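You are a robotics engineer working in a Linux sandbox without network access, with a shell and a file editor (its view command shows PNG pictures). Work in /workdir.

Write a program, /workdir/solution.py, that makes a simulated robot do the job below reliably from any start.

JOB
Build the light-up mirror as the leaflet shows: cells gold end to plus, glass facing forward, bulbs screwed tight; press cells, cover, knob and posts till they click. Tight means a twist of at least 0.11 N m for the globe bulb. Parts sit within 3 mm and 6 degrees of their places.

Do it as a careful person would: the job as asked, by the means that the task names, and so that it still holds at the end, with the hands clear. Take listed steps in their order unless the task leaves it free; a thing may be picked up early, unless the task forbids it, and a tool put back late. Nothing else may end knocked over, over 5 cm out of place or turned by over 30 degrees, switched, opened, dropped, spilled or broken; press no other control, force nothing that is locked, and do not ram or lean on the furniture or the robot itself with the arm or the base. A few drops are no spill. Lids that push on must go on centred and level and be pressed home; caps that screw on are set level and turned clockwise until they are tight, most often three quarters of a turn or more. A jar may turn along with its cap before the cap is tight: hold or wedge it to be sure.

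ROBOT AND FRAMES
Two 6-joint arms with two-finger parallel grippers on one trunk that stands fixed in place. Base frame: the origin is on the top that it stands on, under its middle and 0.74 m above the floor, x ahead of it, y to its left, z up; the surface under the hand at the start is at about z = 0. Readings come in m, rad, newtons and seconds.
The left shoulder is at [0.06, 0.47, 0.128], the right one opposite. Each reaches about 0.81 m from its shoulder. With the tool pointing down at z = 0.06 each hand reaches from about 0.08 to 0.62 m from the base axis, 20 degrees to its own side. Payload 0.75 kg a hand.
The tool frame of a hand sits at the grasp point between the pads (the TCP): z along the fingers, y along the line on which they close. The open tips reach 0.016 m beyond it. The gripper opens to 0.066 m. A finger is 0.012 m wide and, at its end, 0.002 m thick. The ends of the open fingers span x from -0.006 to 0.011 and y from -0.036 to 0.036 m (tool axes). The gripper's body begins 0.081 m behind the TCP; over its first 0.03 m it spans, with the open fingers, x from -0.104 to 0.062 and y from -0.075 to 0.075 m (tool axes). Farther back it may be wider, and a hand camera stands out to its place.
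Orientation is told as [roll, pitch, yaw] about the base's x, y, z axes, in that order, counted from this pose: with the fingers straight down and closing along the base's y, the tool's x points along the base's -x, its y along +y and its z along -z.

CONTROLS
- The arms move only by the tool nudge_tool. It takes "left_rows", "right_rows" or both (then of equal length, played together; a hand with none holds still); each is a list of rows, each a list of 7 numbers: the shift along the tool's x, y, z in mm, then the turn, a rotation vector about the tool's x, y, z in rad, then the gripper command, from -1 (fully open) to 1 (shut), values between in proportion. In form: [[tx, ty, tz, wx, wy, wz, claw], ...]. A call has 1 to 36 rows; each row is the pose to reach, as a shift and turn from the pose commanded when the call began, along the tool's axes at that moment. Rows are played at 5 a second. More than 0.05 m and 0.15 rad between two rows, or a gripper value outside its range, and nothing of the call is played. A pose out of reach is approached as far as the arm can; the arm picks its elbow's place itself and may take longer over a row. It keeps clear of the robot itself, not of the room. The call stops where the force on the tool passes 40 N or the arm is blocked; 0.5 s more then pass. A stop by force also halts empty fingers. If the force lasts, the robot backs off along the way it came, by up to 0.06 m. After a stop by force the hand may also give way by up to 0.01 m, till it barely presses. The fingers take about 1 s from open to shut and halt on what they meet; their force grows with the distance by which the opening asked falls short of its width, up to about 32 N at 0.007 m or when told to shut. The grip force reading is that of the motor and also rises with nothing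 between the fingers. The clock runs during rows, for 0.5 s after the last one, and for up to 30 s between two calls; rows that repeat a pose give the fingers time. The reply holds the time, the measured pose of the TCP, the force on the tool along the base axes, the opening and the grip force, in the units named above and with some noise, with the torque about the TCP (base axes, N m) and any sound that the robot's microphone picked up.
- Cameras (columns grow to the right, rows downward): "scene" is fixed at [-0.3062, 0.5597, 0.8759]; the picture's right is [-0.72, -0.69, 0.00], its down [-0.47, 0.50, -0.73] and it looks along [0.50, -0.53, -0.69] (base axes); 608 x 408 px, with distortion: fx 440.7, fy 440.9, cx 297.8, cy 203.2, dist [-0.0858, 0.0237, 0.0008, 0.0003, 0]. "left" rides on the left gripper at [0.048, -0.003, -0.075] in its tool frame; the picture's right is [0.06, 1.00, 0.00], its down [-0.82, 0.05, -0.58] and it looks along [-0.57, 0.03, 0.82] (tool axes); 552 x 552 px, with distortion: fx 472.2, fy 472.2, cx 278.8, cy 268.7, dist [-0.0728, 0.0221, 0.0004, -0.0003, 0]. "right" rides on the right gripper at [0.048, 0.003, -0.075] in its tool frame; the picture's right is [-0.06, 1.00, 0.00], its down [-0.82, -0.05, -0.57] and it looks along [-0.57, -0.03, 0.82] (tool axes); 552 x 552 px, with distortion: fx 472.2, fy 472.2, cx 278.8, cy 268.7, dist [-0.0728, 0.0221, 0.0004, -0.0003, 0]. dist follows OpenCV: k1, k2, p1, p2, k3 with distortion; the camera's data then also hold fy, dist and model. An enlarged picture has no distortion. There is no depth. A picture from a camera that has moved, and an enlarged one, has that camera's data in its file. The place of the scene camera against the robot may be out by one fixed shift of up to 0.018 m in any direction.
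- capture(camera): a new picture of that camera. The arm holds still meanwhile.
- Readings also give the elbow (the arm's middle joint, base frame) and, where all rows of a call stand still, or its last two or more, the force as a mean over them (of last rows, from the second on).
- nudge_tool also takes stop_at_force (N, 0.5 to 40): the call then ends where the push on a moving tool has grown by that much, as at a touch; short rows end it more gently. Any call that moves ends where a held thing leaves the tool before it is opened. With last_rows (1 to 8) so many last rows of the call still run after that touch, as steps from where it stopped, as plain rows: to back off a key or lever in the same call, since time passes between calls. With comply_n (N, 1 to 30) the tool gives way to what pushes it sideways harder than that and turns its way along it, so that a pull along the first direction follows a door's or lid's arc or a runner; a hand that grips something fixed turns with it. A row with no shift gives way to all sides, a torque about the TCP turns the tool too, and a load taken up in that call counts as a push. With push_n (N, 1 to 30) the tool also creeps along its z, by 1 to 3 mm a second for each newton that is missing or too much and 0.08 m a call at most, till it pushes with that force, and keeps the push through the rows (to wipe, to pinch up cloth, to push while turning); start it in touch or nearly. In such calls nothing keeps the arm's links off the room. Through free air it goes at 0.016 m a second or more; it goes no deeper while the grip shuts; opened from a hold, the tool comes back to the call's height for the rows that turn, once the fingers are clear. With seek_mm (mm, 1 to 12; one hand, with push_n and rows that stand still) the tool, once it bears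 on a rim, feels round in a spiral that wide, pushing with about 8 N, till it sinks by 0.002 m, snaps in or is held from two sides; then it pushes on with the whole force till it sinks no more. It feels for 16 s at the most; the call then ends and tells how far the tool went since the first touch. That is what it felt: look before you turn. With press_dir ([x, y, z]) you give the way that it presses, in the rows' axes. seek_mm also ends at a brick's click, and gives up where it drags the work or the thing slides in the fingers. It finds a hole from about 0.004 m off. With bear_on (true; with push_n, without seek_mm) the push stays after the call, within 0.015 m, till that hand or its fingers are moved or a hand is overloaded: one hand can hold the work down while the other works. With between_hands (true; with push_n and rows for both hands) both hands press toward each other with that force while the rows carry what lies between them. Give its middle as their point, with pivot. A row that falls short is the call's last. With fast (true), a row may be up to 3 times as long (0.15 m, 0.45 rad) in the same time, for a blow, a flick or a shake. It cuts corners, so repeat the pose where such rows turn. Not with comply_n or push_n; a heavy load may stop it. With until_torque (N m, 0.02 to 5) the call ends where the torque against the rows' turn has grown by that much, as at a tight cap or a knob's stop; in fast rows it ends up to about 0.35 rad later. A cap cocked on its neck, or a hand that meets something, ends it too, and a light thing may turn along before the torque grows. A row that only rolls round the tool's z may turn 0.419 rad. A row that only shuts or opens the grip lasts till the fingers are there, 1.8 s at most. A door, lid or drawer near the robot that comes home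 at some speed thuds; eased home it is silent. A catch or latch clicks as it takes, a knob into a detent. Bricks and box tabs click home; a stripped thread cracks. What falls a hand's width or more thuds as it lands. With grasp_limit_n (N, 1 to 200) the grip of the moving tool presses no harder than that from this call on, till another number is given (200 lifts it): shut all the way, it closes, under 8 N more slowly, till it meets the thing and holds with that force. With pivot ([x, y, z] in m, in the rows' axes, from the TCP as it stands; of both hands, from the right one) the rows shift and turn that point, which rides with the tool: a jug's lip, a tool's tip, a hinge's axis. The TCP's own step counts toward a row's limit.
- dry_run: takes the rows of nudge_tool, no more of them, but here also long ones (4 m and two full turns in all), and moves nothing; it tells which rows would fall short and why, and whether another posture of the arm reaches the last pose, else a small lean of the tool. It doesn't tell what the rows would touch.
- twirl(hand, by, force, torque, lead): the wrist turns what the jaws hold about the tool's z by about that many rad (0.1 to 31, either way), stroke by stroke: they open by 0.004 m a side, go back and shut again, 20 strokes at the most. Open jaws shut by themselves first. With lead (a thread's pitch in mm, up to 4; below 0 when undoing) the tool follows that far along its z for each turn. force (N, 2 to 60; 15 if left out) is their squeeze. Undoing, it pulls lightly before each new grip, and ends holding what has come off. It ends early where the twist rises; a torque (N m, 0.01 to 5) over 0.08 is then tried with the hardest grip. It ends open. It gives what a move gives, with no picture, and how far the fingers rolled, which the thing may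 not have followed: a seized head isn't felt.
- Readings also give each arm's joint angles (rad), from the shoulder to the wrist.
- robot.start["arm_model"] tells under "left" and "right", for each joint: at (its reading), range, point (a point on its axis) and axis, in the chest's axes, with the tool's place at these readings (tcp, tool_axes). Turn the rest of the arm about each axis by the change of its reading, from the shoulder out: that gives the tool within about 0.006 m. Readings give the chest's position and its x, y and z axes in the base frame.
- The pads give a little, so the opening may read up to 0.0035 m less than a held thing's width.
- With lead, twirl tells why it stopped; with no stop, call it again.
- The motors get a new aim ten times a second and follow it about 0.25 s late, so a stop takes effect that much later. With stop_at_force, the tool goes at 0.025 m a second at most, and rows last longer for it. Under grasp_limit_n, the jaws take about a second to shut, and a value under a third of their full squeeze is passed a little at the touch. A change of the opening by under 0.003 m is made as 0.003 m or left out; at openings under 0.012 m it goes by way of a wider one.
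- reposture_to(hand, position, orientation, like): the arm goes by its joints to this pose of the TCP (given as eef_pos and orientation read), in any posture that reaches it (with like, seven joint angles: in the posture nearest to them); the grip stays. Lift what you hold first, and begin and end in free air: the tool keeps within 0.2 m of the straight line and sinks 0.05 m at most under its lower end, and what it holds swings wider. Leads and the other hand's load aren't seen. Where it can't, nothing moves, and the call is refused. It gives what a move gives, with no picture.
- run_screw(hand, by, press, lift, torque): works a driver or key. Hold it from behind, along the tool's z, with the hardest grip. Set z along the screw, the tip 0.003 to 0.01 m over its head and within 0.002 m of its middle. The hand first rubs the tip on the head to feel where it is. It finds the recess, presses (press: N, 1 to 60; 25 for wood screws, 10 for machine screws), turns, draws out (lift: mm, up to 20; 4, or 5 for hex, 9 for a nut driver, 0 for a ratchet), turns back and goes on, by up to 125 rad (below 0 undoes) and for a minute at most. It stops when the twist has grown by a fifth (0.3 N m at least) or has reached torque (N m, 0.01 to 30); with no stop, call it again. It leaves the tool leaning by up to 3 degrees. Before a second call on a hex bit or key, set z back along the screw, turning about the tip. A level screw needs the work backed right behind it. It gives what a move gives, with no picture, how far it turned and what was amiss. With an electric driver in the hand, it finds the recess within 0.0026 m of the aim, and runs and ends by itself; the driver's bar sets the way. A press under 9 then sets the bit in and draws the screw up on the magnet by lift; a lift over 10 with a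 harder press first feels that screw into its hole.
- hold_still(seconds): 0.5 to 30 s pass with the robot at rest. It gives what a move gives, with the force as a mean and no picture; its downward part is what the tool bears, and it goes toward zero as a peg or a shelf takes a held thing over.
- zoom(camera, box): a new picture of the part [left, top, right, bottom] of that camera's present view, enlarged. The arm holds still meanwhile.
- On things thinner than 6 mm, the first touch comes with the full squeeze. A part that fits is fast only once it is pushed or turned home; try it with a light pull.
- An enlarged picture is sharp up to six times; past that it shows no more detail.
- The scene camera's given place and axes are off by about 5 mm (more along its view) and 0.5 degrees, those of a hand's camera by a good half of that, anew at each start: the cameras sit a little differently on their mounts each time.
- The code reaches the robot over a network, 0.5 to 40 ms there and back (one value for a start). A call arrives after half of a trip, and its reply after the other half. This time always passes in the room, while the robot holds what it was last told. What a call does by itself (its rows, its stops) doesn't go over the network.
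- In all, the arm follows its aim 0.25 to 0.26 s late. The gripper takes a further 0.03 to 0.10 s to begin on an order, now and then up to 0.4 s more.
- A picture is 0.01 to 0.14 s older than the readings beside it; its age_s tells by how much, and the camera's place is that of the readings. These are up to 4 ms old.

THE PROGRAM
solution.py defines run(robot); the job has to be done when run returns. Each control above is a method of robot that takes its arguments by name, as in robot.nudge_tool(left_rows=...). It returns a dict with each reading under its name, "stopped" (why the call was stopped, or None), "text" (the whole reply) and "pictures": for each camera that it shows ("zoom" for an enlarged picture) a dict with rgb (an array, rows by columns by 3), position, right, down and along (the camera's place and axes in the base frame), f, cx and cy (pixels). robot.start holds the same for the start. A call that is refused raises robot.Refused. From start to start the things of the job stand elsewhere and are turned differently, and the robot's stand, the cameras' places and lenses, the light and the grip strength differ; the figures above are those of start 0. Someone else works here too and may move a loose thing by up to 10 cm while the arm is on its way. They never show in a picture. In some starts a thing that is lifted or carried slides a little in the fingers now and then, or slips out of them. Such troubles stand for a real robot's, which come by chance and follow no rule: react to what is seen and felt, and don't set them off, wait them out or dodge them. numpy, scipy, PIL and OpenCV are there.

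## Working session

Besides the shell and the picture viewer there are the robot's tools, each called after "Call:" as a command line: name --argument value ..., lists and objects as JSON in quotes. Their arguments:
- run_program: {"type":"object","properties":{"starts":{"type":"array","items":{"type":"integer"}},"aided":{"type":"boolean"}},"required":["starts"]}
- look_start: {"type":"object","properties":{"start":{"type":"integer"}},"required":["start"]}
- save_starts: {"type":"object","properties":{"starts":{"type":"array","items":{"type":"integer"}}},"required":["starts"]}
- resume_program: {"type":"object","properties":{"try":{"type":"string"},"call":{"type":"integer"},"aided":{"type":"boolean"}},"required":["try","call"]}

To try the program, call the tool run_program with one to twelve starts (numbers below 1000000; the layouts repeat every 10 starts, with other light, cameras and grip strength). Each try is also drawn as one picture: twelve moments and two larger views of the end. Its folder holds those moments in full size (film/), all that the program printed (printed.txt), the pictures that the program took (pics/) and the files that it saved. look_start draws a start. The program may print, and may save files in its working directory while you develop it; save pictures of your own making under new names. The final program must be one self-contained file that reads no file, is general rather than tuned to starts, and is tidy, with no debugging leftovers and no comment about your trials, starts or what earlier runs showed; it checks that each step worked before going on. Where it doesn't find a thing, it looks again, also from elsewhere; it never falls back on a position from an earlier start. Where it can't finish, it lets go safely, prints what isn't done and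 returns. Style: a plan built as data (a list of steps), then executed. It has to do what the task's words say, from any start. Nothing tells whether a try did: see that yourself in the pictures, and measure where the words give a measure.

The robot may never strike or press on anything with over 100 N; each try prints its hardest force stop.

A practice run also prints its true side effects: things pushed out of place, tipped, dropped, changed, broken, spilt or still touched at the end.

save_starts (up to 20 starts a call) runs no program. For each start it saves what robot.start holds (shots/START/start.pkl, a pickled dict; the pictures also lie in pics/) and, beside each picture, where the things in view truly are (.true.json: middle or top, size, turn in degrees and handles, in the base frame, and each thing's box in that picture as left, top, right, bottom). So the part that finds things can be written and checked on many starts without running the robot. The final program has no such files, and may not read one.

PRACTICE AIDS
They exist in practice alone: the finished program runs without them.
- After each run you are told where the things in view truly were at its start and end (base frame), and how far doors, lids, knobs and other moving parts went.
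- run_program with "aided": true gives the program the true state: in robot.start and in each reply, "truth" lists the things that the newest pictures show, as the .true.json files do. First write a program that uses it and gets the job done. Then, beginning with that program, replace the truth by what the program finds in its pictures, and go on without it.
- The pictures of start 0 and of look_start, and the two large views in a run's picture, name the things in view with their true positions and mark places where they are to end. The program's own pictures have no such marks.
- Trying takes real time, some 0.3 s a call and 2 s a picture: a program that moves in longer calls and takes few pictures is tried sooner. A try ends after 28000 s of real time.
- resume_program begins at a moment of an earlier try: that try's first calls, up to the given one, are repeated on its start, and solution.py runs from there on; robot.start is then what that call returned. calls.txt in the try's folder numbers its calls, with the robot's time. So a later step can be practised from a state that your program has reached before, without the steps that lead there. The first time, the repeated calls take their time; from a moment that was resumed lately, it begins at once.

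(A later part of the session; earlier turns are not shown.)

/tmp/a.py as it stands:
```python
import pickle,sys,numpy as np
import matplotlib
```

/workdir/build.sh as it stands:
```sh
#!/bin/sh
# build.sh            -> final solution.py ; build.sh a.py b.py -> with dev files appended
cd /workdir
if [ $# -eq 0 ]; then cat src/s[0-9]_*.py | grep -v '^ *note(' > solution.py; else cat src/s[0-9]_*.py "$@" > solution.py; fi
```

```bash
cd /workdir; cat src/s5_job.py
```

```text
# ---------------------------------------------------------------- the plan

@dataclass(frozen=True)
class Kind:
    """How a kind of part is held and fitted."""
    holds: tuple            # the points that the fingers may close on, the best first
    width: float            # how wide the part is there
    lift: float             # how far it must rise to leave its tray
    depth: float            # how far above its seat it first meets what takes it
    marks: tuple            # the points of it that must find their way in
    shy: float = 3.0        # how far above its seat it may stop before it is pressed
    play: float = 0.8       # how far the marks may be off for a try
    headings: tuple = (90, -90)
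    turns: tuple = (0,)     # turns about z that leave the part the same
    deep: float = 0.0       # how far the middle of the pads goes past the point that they close on
    room: tuple = (9, 7)    # how far each finger stands off it on taking it and at the seat

    @cached_property
    def grasps(self):
        """Poses of the tool in the part's frame, each with a cost."""
        return [(1.5 * rank, pointing(hold, heading, lean) @ pose(Z * self.deep - PADS))
                for (rank, hold), lean, heading in product(enumerate(self.holds), LEANS, self.headings)]


ROUND, FOOT = tuple(range(0, 360, 30)), ((0, 0, 0),)
KINDS = {
    "cell": Kind(((0, 0, 0), (0, 18, 0), (0, -18, 0)), 18, 25, 23, ((0, -32, 0), (0, 32, 0)), 7, deep=-4, room=(9, 2)),
    "cover": Kind(((0, 0, 18),), 12, 20, 6, ((0, -40, 0), (0, 40, 0)), turns=(0, 180)),
    "knob": Kind(((0, 0, 8),), 26, 25, 11, FOOT, headings=ROUND, deep=-3),
    "post": Kind(((0, 0, 122), (0, 0, 80)), 22, 35, 24, FOOT, 6, headings=(90, -90, 0, 180), turns=(0, 180)),
    "mirror": Kind(((0, 0, 97),), 6, 35, 131, ((0, -92, 0), (0, 92, 0)), play=1.2),
    "rail": Kind(((0, 0, 14),), 32, 20, 11, ((0, -100, 0), (0, 100, 0)), turns=(0, 180)),
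    "bulb": Kind(((0, 0, 40.5),), 33, 35, 7.5, FOOT, 4, headings=ROUND, turns=ROUND, deep=7.5),
    "magnifier": Kind(((0, 0, 70.2),), 56, 35, 24, FOOT, headings=(0, 180), deep=12, room=(5, 5)),
}
LEANS = (0, 10, 18, 26, -15, -25, 35, -35, 45, -45, 55, -55, 65, -65, 90, -90, 135, -135, 180)


@dataclass(frozen=True)
class Step:
    action: str             # "press" till it clicks, "set" in, or "screw" tight
    part: str
    host: str
    seat: tuple             # where the part ends, in its host's frame


PLAN = [
    Step("press", "cell", "plinth", (-9.5, 62, 15)),
    Step("press", "cell", "plinth", (-40.5, 62, 15)),
    Step("press", "cover", "plinth", (-25, 62, 24)),
    Step("press", "knob", "plinth", (-30, -30, 30.5)),
    Step("press", "post", "plinth", (45, -100, 6)),
    Step("press", "post", "plinth", (45, 100, 6)),
    Step("set", "mirror", "plinth", (45, 0, 30)),
    Step("set", "rail", "plinth", (45, 0, 150.2)),
    *[Step(action, "bulb", "rail", (0, y, z))
      for y in (93, 31, -31, -93) for action, z in (("set", 23.5), ("screw", 15.4))],
    Step("set", "magnifier", "plinth", (-30, -92, 6)),
]


def lay_out(cell):
    """Puts the kit into the cell: the plinth, and the parts as they come in their two trays."""
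    snug, lying = spread((0.6, 0.6, 0.15), (0.4, 0.4, 0.8)), spread((1, 1, 0.15), (0.2, 0.2, 1))
    plinth = cell.add("plinth", plinth_shape())
    small, large = cell.add("bulb tray", tray_shape()), cell.add("frame tray", tray_shape(half_y=88, top=24))
    for y in (43, -43):
        cell.add("cell", cell_shape(), small, pose((-14, y, 31)), lying)
    cell.add("cover", cover_shape(), small, pose((-88, 35, 22)), lying)
    cell.add("knob", knob_shape(), small, pose((-88, -55, 22)), lying)
    for x in (45, 105):
        for y in (40, -40):
            cell.add("bulb", bulb_shape(), small, pose((x, y, 6)), snug)
    for x in (85, -85):
        cell.add("post", post_shape(), large, pose((x, 0, 6)), snug)
    cell.add("mirror", mirror_shape(), large, pose((0, 62, 6), Z * 90 * DEG), snug)
    cell.add("rail", rail_shape(), large, pose((0, -62, 24), Z * 90 * DEG), lying)
    cell.add("magnifier", magnifier_shape(), large, pose((0, 0, 6), Z * 90 * DEG), snug)
    cell.holders = [plinth, small, large]


# ---------------------------------------------------------------- doing a step

@dataclass
class Way:
    """A way to take a part somewhere."""
    cost: float
    arm: Arm
    grasp: np.ndarray       # the tool's pose in the part's frame
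    opening: float
    end: np.ndarray


def fingertip(tool):
    """The height of the lowest corner of the fingertips."""
    return apply(tool, TIPS)[2] - 6 * abs(tool[2, 0])


def slant(tool):
    """How awkward it is that the fingers do not point straight down."""
    sway, down = abs(tool[2, 1]), min(1, -tool[2, 2])
    return 3 * np.arccos(down) + 6 * sway if sway < 0.55 and down > 0.4 else np.inf


def strain(arm, tool, rise, gap):
    """How awkward it is for an arm to come down by rise to that pose of its tool."""
    if (low := arm.solve(tool, margin=0.08)) is None or (high := arm.solve(raised(tool, rise), low, 0.08)) is None:
        return np.inf
    if (gaps := np.array([gap(low), gap(high)])).min() < -0.5:
        return np.inf
    return slant(tool) + abs(low[5]) / 2 + (12 - gaps).clip(0).sum() / 8 + 2 * max(0, 0.9 - high[2])


GRIPPED = spread(1, (0.5, 1, 0.7))      # how a part may shift as the pads close on it
LET_GO = spread(1, 1)
GLOBE = (0, 0, 40.5)
STROKE = 2.8        # rad of one turn of the wrist
TWIST = 0.35        # N m that a bulb must take; 0.11 are asked for
TRIES = 9


class Fitting:
    """One part's way to its seat."""

    def __init__(self, cell, action, part, host, seat):
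        self.cell, self.vision, self.kind = cell, cell.vision, KINDS[part.name]
        self.action, self.part, self.host, self.seat = action, part, host, seat
        self.depth, self.turns = self.kind.depth, self.kind.turns
        self.arm = self.grasp = self.home = None
        self.finished, self.upright, self.tries, self.failed = False, True, 0, []

    @property
    def done(self):
        return self.finished and self.part.parent is self.host and self.over_seat

    @property
    def over_seat(self):
        return norm(self.misses()[:, :2], axis=1).max() < 12

    @property
    def seated(self):
        return norm(self.misses()[:, :2], axis=1).max() < 4 and abs(self.misses()[:, 2]).max() < max(4, self.kind.shy)

    @property
    def held(self):
        return self.arm is not None and self.part.parent is self.arm

    @property
    def gripped(self):
        return self.arm.width > max(1.2, self.kind.width / 2)

    def attempt(self):
        """Goes on from where the part is now."""
        self.tries += 1
        try:
            if self.tries > 1:
                self.recover()
            if self.action != "screw":
                self.bring()
            elif self.over_seat:
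                self.screw()
            else:
                raise Trouble("it is not in its socket")
        except Lost:
            raise
        except (Trouble, self.cell.robot.Refused) as trouble:
            note(traceback.format_exc())
            print(f"{self.part.name}: {trouble}")
        if self.tries >= TRIES and not self.done:
            raise Trouble(f"the {self.part.name} cannot be fitted")

    def bring(self):
        if self.held and not self.choose_seat():
            self.put_back()
        if not self.held and not self.seated:
            if not (way := self.way_to_seat(self.part.pose)):
                if not self.rearrange():
                    self.shove()
                return
            self.seat, self.upright = inverse(self.host.pose) @ way.end, True
            self.fetch(way)
        if self.held:
            self.insert()
            if self.action == "press":
                self.arm.bear_down(self.part.pose[:3, 3], lambda: self.clicked() or self.height() < -1.2)
            self.release()
        if self.part.parent is not self.host:
            self.part.hang(self.host, self.part.pose, LET_GO)
        if self.action == "press" and not self.clicked():
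            self.push_home()
        self.finished = True
        self.cell.heard.clear()

    def recover(self):
        """Finds out, after a trouble, where the part and its host are."""
        self.free_hand()
        self.cell.find(self.host if self.held else self.part, not self.held)

    def free_hand(self):
        """Lifts the part clear, or takes the fingers off it if it is in its seat or no longer between them."""
        arm, part = self.arm, self.part
        if self.held:
            arm.grip(0)
            if self.gripped and not self.seated:
                self.lift()
                return
            part.hang(self.host if self.gripped else self.cell.table, part.pose, LET_GO)
            part.known = self.gripped
        if arm is not None and norm(arm.pose[:3, 3] - part.middle) < 120:
            if arm.width > 1.2:
                arm.grip(max(arm.width, self.kind.width + 2 * self.kind.room[1]))
            with suppress(NoWay):
                arm.rise(35)
            arm.grip(OPEN)

    def abandon(self):
        self.free_hand()
        if self.held:
            self.put_back()

    def put_back(self):
        """Puts the part back where it came from."""
        back = Fitting(self.cell, "set", self.part, *self.home)
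        back.arm, back.grasp, back.home, back.depth = self.arm, self.grasp, self.home, self.kind.lift - 15
        back.turns = (0,)
        back.choose_seat()
        try:
            back.insert()
        except NoWay:
            raise
        except Trouble:
            back.descend()
        back.let_go(self.part.pose, LET_GO)

    # taking

    def grasps(self, place):
        """The tool poses that hold the part where it has that pose, clear of what it lies on, each with a cost."""
        floor = apply(place, self.part.shape.corners())[:, 2].min() + 1.5
        for cost, grasp in self.kind.grasps:
            if slant(tool := place @ grasp) < np.inf:
                tool = tool @ pose(Z * max(0, floor - fingertip(tool)) / tool[2, 2])
                failures = sum(abs(apply(tool - other, AROUND)).max() < 9 for other in self.failed)
                if failures < 2:
                    yield cost + 1.5 * failures, tool

    def best_way(self, place, ends, rise):
        """The least awkward way to take the part from place and lower it by rise to one of these poses, or None.
        The more a pose is turned from the first, the more it costs."""
        kind, cell, motion = self.kind, self.cell, ends[0] @ inverse(place)
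        grasps = [(cost + slant(tool) + slant(motion @ tool), cost, tool) for cost, tool in self.grasps(place)]
        turning = [0.6 * norm(rotation_vector(inverse(end) @ ends[0])) for end in ends]
        nested = any(norm((host.pose @ nest - place)[:3, 3]) < 12 for host, nest in cell.nests[self.part.name])
        for (room, tips), arm in product(((kind.room[0], True), (3, not nested)), cell.nearest_arms(place)):
            best = Way(np.inf, arm, None, kind.width + 2 * room, None)
            at_start = cell.gauge(arm, [self.part], best.opening, alone=True, tips=tips)
            at_end = cell.gauge(arm, [self.part], kind.width + 4, alone=True, tips=False)
            for least, cost, tool in sorted(grasps, key=first):
                if least < best.cost and (cost := cost + strain(arm, tool, kind.lift + 10, at_start)) < best.cost:
                    grasp = inverse(place) @ tool
                    for end, extra in zip(ends, turning):
                        if (total := cost + strain(arm, end @ grasp, rise, at_end) + extra) < best.cost:
                            best.cost, best.grasp, best.end = total, grasp, end
            if best.cost < np.inf:
                return best
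        return None

    def way_to_seat(self, place):
        ends = [self.host.pose @ self.seat @ turned(Z, turn * DEG) for turn in self.turns]
        return self.best_way(place, ends, self.depth + 40)

    def rearrange(self):
        """Lays the part down in a place from which there is a way to its seat. Tells whether it could."""
        part, offers = self.part, []
        if not self.best_way(part.pose, [part.pose], 0):
            return False
        for holder, place in islice(self.cell.free_places(part), 200):
            if (way := self.best_way(part.pose, [place], 40)) and (onward := self.way_to_seat(place)):
                offers.append((way.cost + 2 * onward.cost, way, holder))
            if len(offers) == 6:
                break
        if offers:
            _, way, holder = min(offers, key=first)
            note("rearrange", len(offers), holder.name, show(way.end))
            self.fetch(way)
            self.home = holder, inverse(holder.pose) @ way.end
            self.put_back()
        return bool(offers)

    def shoves(self):
        """Ways to push the part, with shut fingers, along what it lies on to where it has more room."""
        cell, part = self.cell, self.part
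        points, floor = apply(part.pose, part.shape.outline(AFAR)[0][::4]), cell.heights(part.middle[None])[0]
        distances = cell.clearance([part, cell.holder_under(part.middle)])
        gaps = {arm: cell.gauge(arm, [part], 0, alone=True) for arm in cell.arms}
        lengths = np.arange(0, 200, 10)
        for along in circle(0, 1, Z, 48)[0]:
            rooms = np.array([distances(points + along * length).min() for length in lengths])
            free = np.minimum.accumulate(rooms) > min(0, rooms[0]) - 2
            free &= (lengths > 20) & (rooms > 12) & (cell.heights(part.middle + np.outer(lengths, along)) <= floor)
            costs = np.where(free, lengths / 40 + (30 - rooms).clip(0) / 4, np.inf)
            behind = part.middle + along * (((points - part.middle) @ along).min() - 12)
            behind[2] = max(floor + 3, part.middle[2] - 2)
            for arm, heading, lean in product(cell.arms, ROUND, (0, 25)) if free.any() else ():
                tool = pointing(behind, heading, lean) @ pose(-TIPS)
                path = [pose(along * share * (lengths[costs.argmin()] + 8)) @ tool for share in (0, 0.5, 1)]
                yield costs.min() + sum(strain(arm, stop, 40, gaps[arm]) for stop in path), arm, path[0], path[-1]

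    def shove(self):
        cost, arm, start, end = min(self.shoves(), key=first, default=(np.inf, None, None, None))
        if cost == np.inf:
            raise Trouble("no grasp is within reach")
        note("shove", cost, arm.side, show(start), show(end))
        self.arm, motion = arm, end @ inverse(start)
        self.cell.withdraw(self.cell.other(arm))
        arm.grip(0)
        arm.travel(raised(start, 50))
        arm.steady(raised(start, 36), 1.5)
        arm.rise(start[2, 3] - arm.pose[2, 3], 4)
        self.part.known = False
        arm.slide(motion @ arm.pose_at(arm.aim), 3)
        self.part.hang(self.part.parent, motion @ self.part.pose, FLAT)
        arm.rise(50)
        arm.grip(OPEN)

    def headroom(self, tool):
        """How far the tool must rise for its fingertips to be clear above the part."""
        return apply(self.part.pose, self.part.shape.corners())[:, 2].max() - fingertip(tool) + 6

    def close_in(self, opening):
        """Brings the open fingers round the part."""
        part, arm = self.part, self.arm

        def above(height):
            return raised(part.pose @ self.grasp, height)
        top = self.headroom(above(0))
        self.cell.withdraw(self.cell.other(arm))
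        arm.grip(OPEN)
        arm.travel(above(top + 25))
        part.loosen(spread((1, 1, 0), (0, 0, 0.4)), pose(part.middle))
        sight = self.vision.follow(self.vision.snap(arm.camera), part, pose(part.middle))[part]
        if not sight.good or (sight.quality < 0.45 and self.tries == 1):
            raise Trouble("it is not as it was")
        arm.grip(opening)
        for _ in range(3):
            arm.steady(above(top), 1.0)
            if not self.vision.look(arm.camera, part.middle, 150)[part].good:
                raise Trouble("it is not where it was")
            note("fetch miss", arm.pose[:3, 3] - above(top)[:3, 3])
            if norm((arm.pose - above(top))[:2, 3]) < 1.3:
                break
        arm.rise(above(0)[2, 3] - arm.pose[2, 3], 4)
        note("at grasp", arm.pose[:3, 3] - above(0)[:3, 3])
        if arm.pose[2, 3] > above(0)[2, 3] + 2:
            arm.rise(above(0)[2, 3] - arm.pose[2, 3], 2)
        if norm((arm.pose - above(0))[:3, 3]) > 4.5:
            raise Trouble("the fingers did not get round it")

    def take(self, force=200):
        self.arm.grip(0, force)
        if not 0.8 * self.kind.width - 1 < self.arm.width < self.kind.width + 2.5:
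            raise Trouble("the fingers missed it")

    def fetch(self, way):
        part, self.arm, self.grasp = self.part, way.arm, way.grasp
        note("grasp", way.arm.side, f"{np.arccos(-(part.pose @ way.grasp)[2, 2].clip(-1)) / DEG:.0f}/{np.arccos(-(way.end @ way.grasp)[2, 2].clip(-1)) / DEG:.0f}", way.cost, way.opening, show(way.grasp), show(self.seat))
        self.failed.append(part.pose @ way.grasp)
        self.close_in(way.opening)
        self.take()
        self.failed.pop()
        if part.parent in self.cell.holders:
            part.parent.loosen(FLAT / 2)
        if not self.over_seat:
            self.home = part.parent, inverse(part.parent.pose) @ part.pose
        part.hang(self.arm, part.pose, GRIPPED * (1 if self.tries == 1 else 2.5), self.arm.pads)
        self.lift()
        self.check_hold(self.arm.camera)

    def lift(self):
        """Lifts the part clear of its seat, or of whatever else it stands in."""
        if self.over_seat:
            height = self.depth + 10 - self.height()
        else:
            holder, place = self.home
            height = self.kind.lift + (holder.pose @ place - self.part.pose)[2, 3]
        if height > 0:
            self.arm.rise(height)

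    def check_hold(self, camera, focus=None, span=None):
        """Looks how the part sits between the pads now."""
        part, arm = self.part, self.arm
        if not self.gripped:
            raise Trouble("it slipped out of the fingers")
        picture = self.vision.snap(camera, focus, span)
        part.loosen(SLIDE * (0.7, 1.5, 1, 1, 1, 0.8), arm.pads)
        sights = self.vision.fit(picture) if camera is arm.camera else self.vision.follow(picture, part, arm.pads)
        note("held", arm.width, show(inverse(part.pose) @ arm.pose @ inverse(self.grasp)))
        return sights

    # putting in

    def above_seat(self, height):
        """The tool pose that holds the part that high above its seat: upright, or else with the hand as it took it."""
        seat, tool = self.host.pose @ self.seat, inverse(self.part.pose) @ self.arm.pose
        if self.upright:
            return raised(seat @ tool, height)
        misses = apply(seat @ self.grasp @ inverse(tool), self.kind.marks) - apply(seat, self.kind.marks)
        return pose(-np.r_[misses[:, :2].mean(0), misses[:, 2].min() - height]) @ seat @ self.grasp

    def choose_seat(self):
        """Finds a turn of the seat that can be reached with the part as it sits in the fingers now."""
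        gap, seat = self.cell.gauge(self.arm, [self.part], alone=True, tips=False), self.seat
        for self.upright, turn in product((True, False), self.turns):
            self.seat = seat @ turned(Z, turn * DEG)
            if strain(self.arm, self.above_seat(0), self.depth + 25, lambda joints: gap(joints) + 2) < np.inf:
                return True
        self.seat = seat
        return False

    def misses(self):
        """How far each of the part's marks is from where it belongs."""
        return apply(self.part.pose, self.kind.marks) - apply(self.host.pose @ self.seat, self.kind.marks)

    def height(self):
        return self.misses()[:, 2].max()

    def watch(self, height):
        """Lets the free hand's camera see the part's marks, at about that height, against the host."""
        camera, place = self.cell.other(self.arm).camera, raised(self.host.pose @ self.seat, height + 6)
        length = norm(self.kind.marks[0])
        views = [(place[:3, 3], 90 + length)] if length < 50 else [(mark, 90) for mark in apply(place, self.kind.marks)]
        return [self.vision.look(camera, *view) for view in views]

    def oversee(self):
        """Makes sure, with the free hand's camera, of the part in the hand and of its host."""
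        camera, place = self.cell.other(self.arm).camera, (self.host.pose @ self.seat)[:3, 3] + Z * (self.depth + 10)
        sights = self.check_hold(camera, place, 220 + norm(self.kind.marks[0]))
        if sights[self.host].length > 150 and not sights[self.host].good:
            raise Trouble(f"the {self.host.name} is not where it was")

    def viewpoints(self):
        """Takes the free hand from one place to the next from which it sees the seat."""
        target = (self.host.pose @ self.seat)[:3, 3] + Z * (self.depth + 10)
        others = [self.arm.solve(self.above_seat(height)) for height in (0, self.depth + 30)]
        others = [joints for joints in others if joints is not None]
        for _ in range(2):
            for _ in self.cell.tour(self.cell.other(self.arm), target, [self.part], 6, others=others):
                self.oversee()
                self.watch(self.height())
                yield

    def insert(self):
        """Tries, from ever other views and in the end a little off the aim, till the part goes down into its seat."""
        kind, arm = self.kind, self.arm
        arm.travel(self.above_seat(self.depth + 25))
        self.check_hold(arm.camera)
        self.vision.look(self.cell.scene, self.part.middle, 260)
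        viewpoints = self.viewpoints()
        next(viewpoints, None)
        arm.settle(self.above_seat(self.depth + 10))
        self.cell.heard.clear()
        for attempt in range(10):
            next(viewpoints, None)
            probe = 0.3 * max(0, attempt - 3) * np.array([np.cos(2.4 * attempt), np.sin(2.4 * attempt), 0])
            for _ in range(3):
                marks = apply(inverse(arm.pose) @ self.part.pose, kind.marks)
                arm.steady(pose(probe) @ self.above_seat(self.depth + 3), kind.play, marks)
                self.part.loosen(spread(0.2, 0.15), arm.pads)
                self.watch(self.depth)
                note("hover", self.misses().ravel())
                if norm((self.misses() - probe)[:, :2], axis=1).max() < kind.play + 0.3:
                    break
            freely = self.descend()
            self.host.loosen(FLAT * (self.host is not self.cell.table))
            if self.clicked():
                return
            self.oversee()
            note("lowered", self.misses().ravel())
            if self.height() < kind.shy + 2.5 * freely:
                return
            self.lift()
            if not self.choose_seat():
                break
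        raise Trouble("it would not go in")

    def descend(self):
        """Lowers the part bit by bit, till it is at its seat or held up. Tells whether it got there freely."""
        while (height := self.misses()[:, 2].mean()) > 0.8 and not self.clicked():
            inside = height < self.depth - 8
            if self.arm.bearing() > (11 if inside else 7):
                break
            self.arm.rise(-min(height + 1, 14 if inside and self.arm.bearing() < 4 else 6), 3.5)
            note("  down", self.misses().ravel(), self.arm.bearing(), self.cell.heard)
        freely = self.arm.bearing() < 4
        self.arm.ease()
        return freely

    def clicked(self):
        return self.action == "press" and any(word in sound for sound in self.cell.heard for word in ("snap", "click"))

    def push_home(self):
        """Presses the part home from above, with shut fingers."""
        arm, top = self.arm, apply(self.part.pose, Z * self.part.shape.corners()[:, 2].max())
        gap = self.cell.gauge(arm, [self.part], 0, alone=True, tips=False)
        tools = [pointing(top, heading, lean) @ pose(-TIPS) for heading in ROUND for lean in (0, 10, 20)]
        tool = min(tools, key=lambda tool: strain(arm, tool, 25, gap))
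        self.cell.withdraw(self.cell.other(arm))
        arm.grip(0)
        arm.travel(raised(tool, 25))
        arm.steady(raised(tool, self.kind.shy + 2), 1.5)
        arm.rise(tool[2, 3] - arm.pose[2, 3] - 1, 2)
        arm.bear_down(apply(tool, TIPS), self.clicked)
        arm.rise(25)
        arm.grip(OPEN)
        if not self.clicked():
            raise Trouble("it did not click")
        self.part.hang(self.host, self.host.pose @ self.seat, LET_GO / 2)

    def let_go(self, place, deviation):
        """Opens the fingers, draws them off the part and looks at it."""
        part, arm = self.part, self.arm
        part.hang(self.host, place, deviation)
        for thing in {self.host, self.cell.holders[0]} - {self.cell.table}:
            thing.loosen(FLAT / 3)
        arm.grip(self.kind.width + 2 * self.kind.room[1])
        arm.rise(self.headroom(arm.pose) + 10)
        arm.grip(OPEN)
        return self.vision.look(arm.camera)

    def release(self):
        sights = [self.let_go(self.host.pose @ self.seat, LET_GO), *self.watch(0)]
        note("left", show(inverse(self.host.pose @ self.seat) @ self.part.pose))
        if not self.clicked() and not (self.seated and any(sight[self.part].good for sight in sights)):
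            raise Trouble("it did not stay in its seat")

    # screwing

    def screw(self):
        """Turns the part, stroke by stroke and following it down, till it takes a twist of TWIST."""
        part = self.part
        self.arm = arm = self.cell.nearest_arms(part.pose)[0]
        outward = np.arctan2(*(part.pose[:3, 3] - arm.pivots[0])[1::-1]) / DEG
        self.grasp = inverse(part.pose) @ pointing(apply(part.pose, GLOBE) + Z * 4, outward)
        self.close_in(self.kind.width + 2 * self.kind.room[0])
        to_go = self.height() + 1
        part.loosen(spread((0, 0, 3), 0))
        arm.roll(-STROKE / 2)
        for stroke in range(12):
            self.take(16)
            free = arm.roll(STROKE, np.clip(to_go - 1.3 * stroke, 0, 1.3), 0.1, until_torque=0.15)
            note(tell(self, "stroke"))
            if not free:
                break
            arm.grip(self.kind.width + 9)
            arm.roll(-STROKE)
        self.take()
        tight = not free and arm.twist(TWIST)
        note(tell(self, f"tight {tight}"))
        sight = self.let_go(raised(self.host.pose @ self.seat, 2), spread((0.5, 0.5, 3), 1))[part]
        note("screwed", show(inverse(self.host.pose @ self.seat) @ part.pose))
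        self.finished = tight and sight.good and self.height() < 4
        if not self.finished:
            raise Trouble("it is not yet tight")


# ---------------------------------------------------------------- doing the job

def learn(cell, arm):
    """Lets a hand learn its errors by seeing the holders from several sides. Tells how well the views agree."""
    plinth, *trays = cell.holders
    tray, matches = min(trays, key=lambda t: norm(t.pose[:3, 3] - arm.pivots[0])), []
    cell.calibrate(arm)
    for holder, count, distances in ((plinth, 1, (330, 290)), (plinth, 3, (230, 280)), (tray, 2, (310, 360))):
        for _ in cell.tour(arm, apply(holder.pose, Z * 30), [holder], count, distances, (45, 60, 75), 45):
            matches.append(cell.pin(cell.vision.snap(arm.camera), holder))
    note("learnt", arm.side, np.array(matches), arm.offsets.error / DEG, arm.base.error, arm.camera.link.error * (1, 1, 1, 57, 57, 57))
    cell.withdraw(arm)
    return np.mean(sorted(matches)[:3])


def get_bearings(cell):
    """Finds the holders, and has each arm learn its errors."""
    plinth = cell.holders[0]
    cell.survey()
    leaflet = [(x, y, z) for x, z in ((160, 0), (400, 0), (400, 275), (285, 275)) for y in (-220, 220)]
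    cell.backdrop = [(plinth.pose, Solid(leaflet))]
    for arm in cell.arms:
        for needed in (0.7, 0.65, 0):
            undo = cell.vision.remember(plinth)
            if learn(cell, arm) > needed:
                break
            undo()


def assign(cell):
    """Gives each step of the plan its part; a step that screws works on the part of the step before."""
    stock, fittings = list(cell.things), []
    for step in PLAN:
        part = fittings[-1].part if step.action == "screw" else stock.pop([t.name for t in stock].index(step.part))
        host = next(t for t in cell.things if t.name == step.host)
        fittings.append(Fitting(cell, step.action, part, host, pose(step.seat)))
        cell.nests[step.part].append((host, pose(step.seat)))
    return fittings


def work_through(fittings):
    """Always works on the first step that is not done."""
    while not all(fitting.done for fitting in fittings):
        for fitting in fittings:
            fitting.finished = fitting.done
        next(fitting for fitting in fittings if not fitting.finished).attempt()


def clear_hands(cell, fittings):
    """Puts back what is still held, and takes both hands away from the work."""
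    moves = [fitting.abandon for fitting in fittings if fitting.tries and not fitting.done]
    for move in moves + [partial(cell.withdraw, arm) for arm in cell.arms]:
        try:
            move()
        except (Trouble, cell.robot.Refused) as trouble:
            print("on leaving:", trouble)


def run(robot):
    cell = Cell(robot)
    lay_out(cell)
    fittings = assign(cell)
    try:
        get_bearings(cell)
        work_through(fittings)
    except (Trouble, robot.Refused) as trouble:
        print("giving up:", trouble)
    clear_hands(cell, fittings)
    left = [f"{fitting.action} {fitting.part.name}" for fitting in fittings if not fitting.done]
    print("not done: " + ", ".join(left) if left else "the mirror is built")
```

```bash
cd /workdir; export OMP_NUM_THREADS=1 OPENBLAS_NUM_THREADS=1; sh build.sh; python /tmp/unused.py; awk 'length>120' solution.py; wc -l solution.py; python -c "import solution"; grep -n "open(\|traceback\|pickle\|truth" solution.py; cp solution.py /tmp/final_v9.py; sed -n 1,40p solution.py
```

```text
def run
undefined set()
2176 solution.py
"""Builds the light-up mirror with two arms.

One Kalman filter holds the errors of arms and cameras and the place of every part. It is corrected
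by fitting the parts' outlines to pictures. The job is a list of steps (PLAN); for each, one hand
fetches and fits the part while the other hand's camera watches. Lengths are in mm, angles in rad.
"""
from collections import defaultdict
from contextlib import suppress
from dataclasses import dataclass
from functools import cached_property, partial
from itertools import chain, islice, product
from operator import itemgetter
from types import SimpleNamespace

import cv2
import numpy as np
from scipy.spatial import ConvexHull
from scipy.spatial.distance import cdist

DEG = np.pi / 180
X, Y, Z = np.eye(3)
AROUND = np.r_[np.eye(3), -np.eye(3)] * 20      # points by which to compare two poses
AFAR = np.array([-300.0, 200, 500])             # any eye from which to take points of an outline
norm, first = np.linalg.norm, itemgetter(0)


class Trouble(Exception):
    """A step did not go as it should."""


class Lost(Trouble):
    """A thing is nowhere to be seen."""


class NoWay(Trouble):
    """An arm cannot get to where it should."""


# ---------------------------------------------------------------- rigid motions
```

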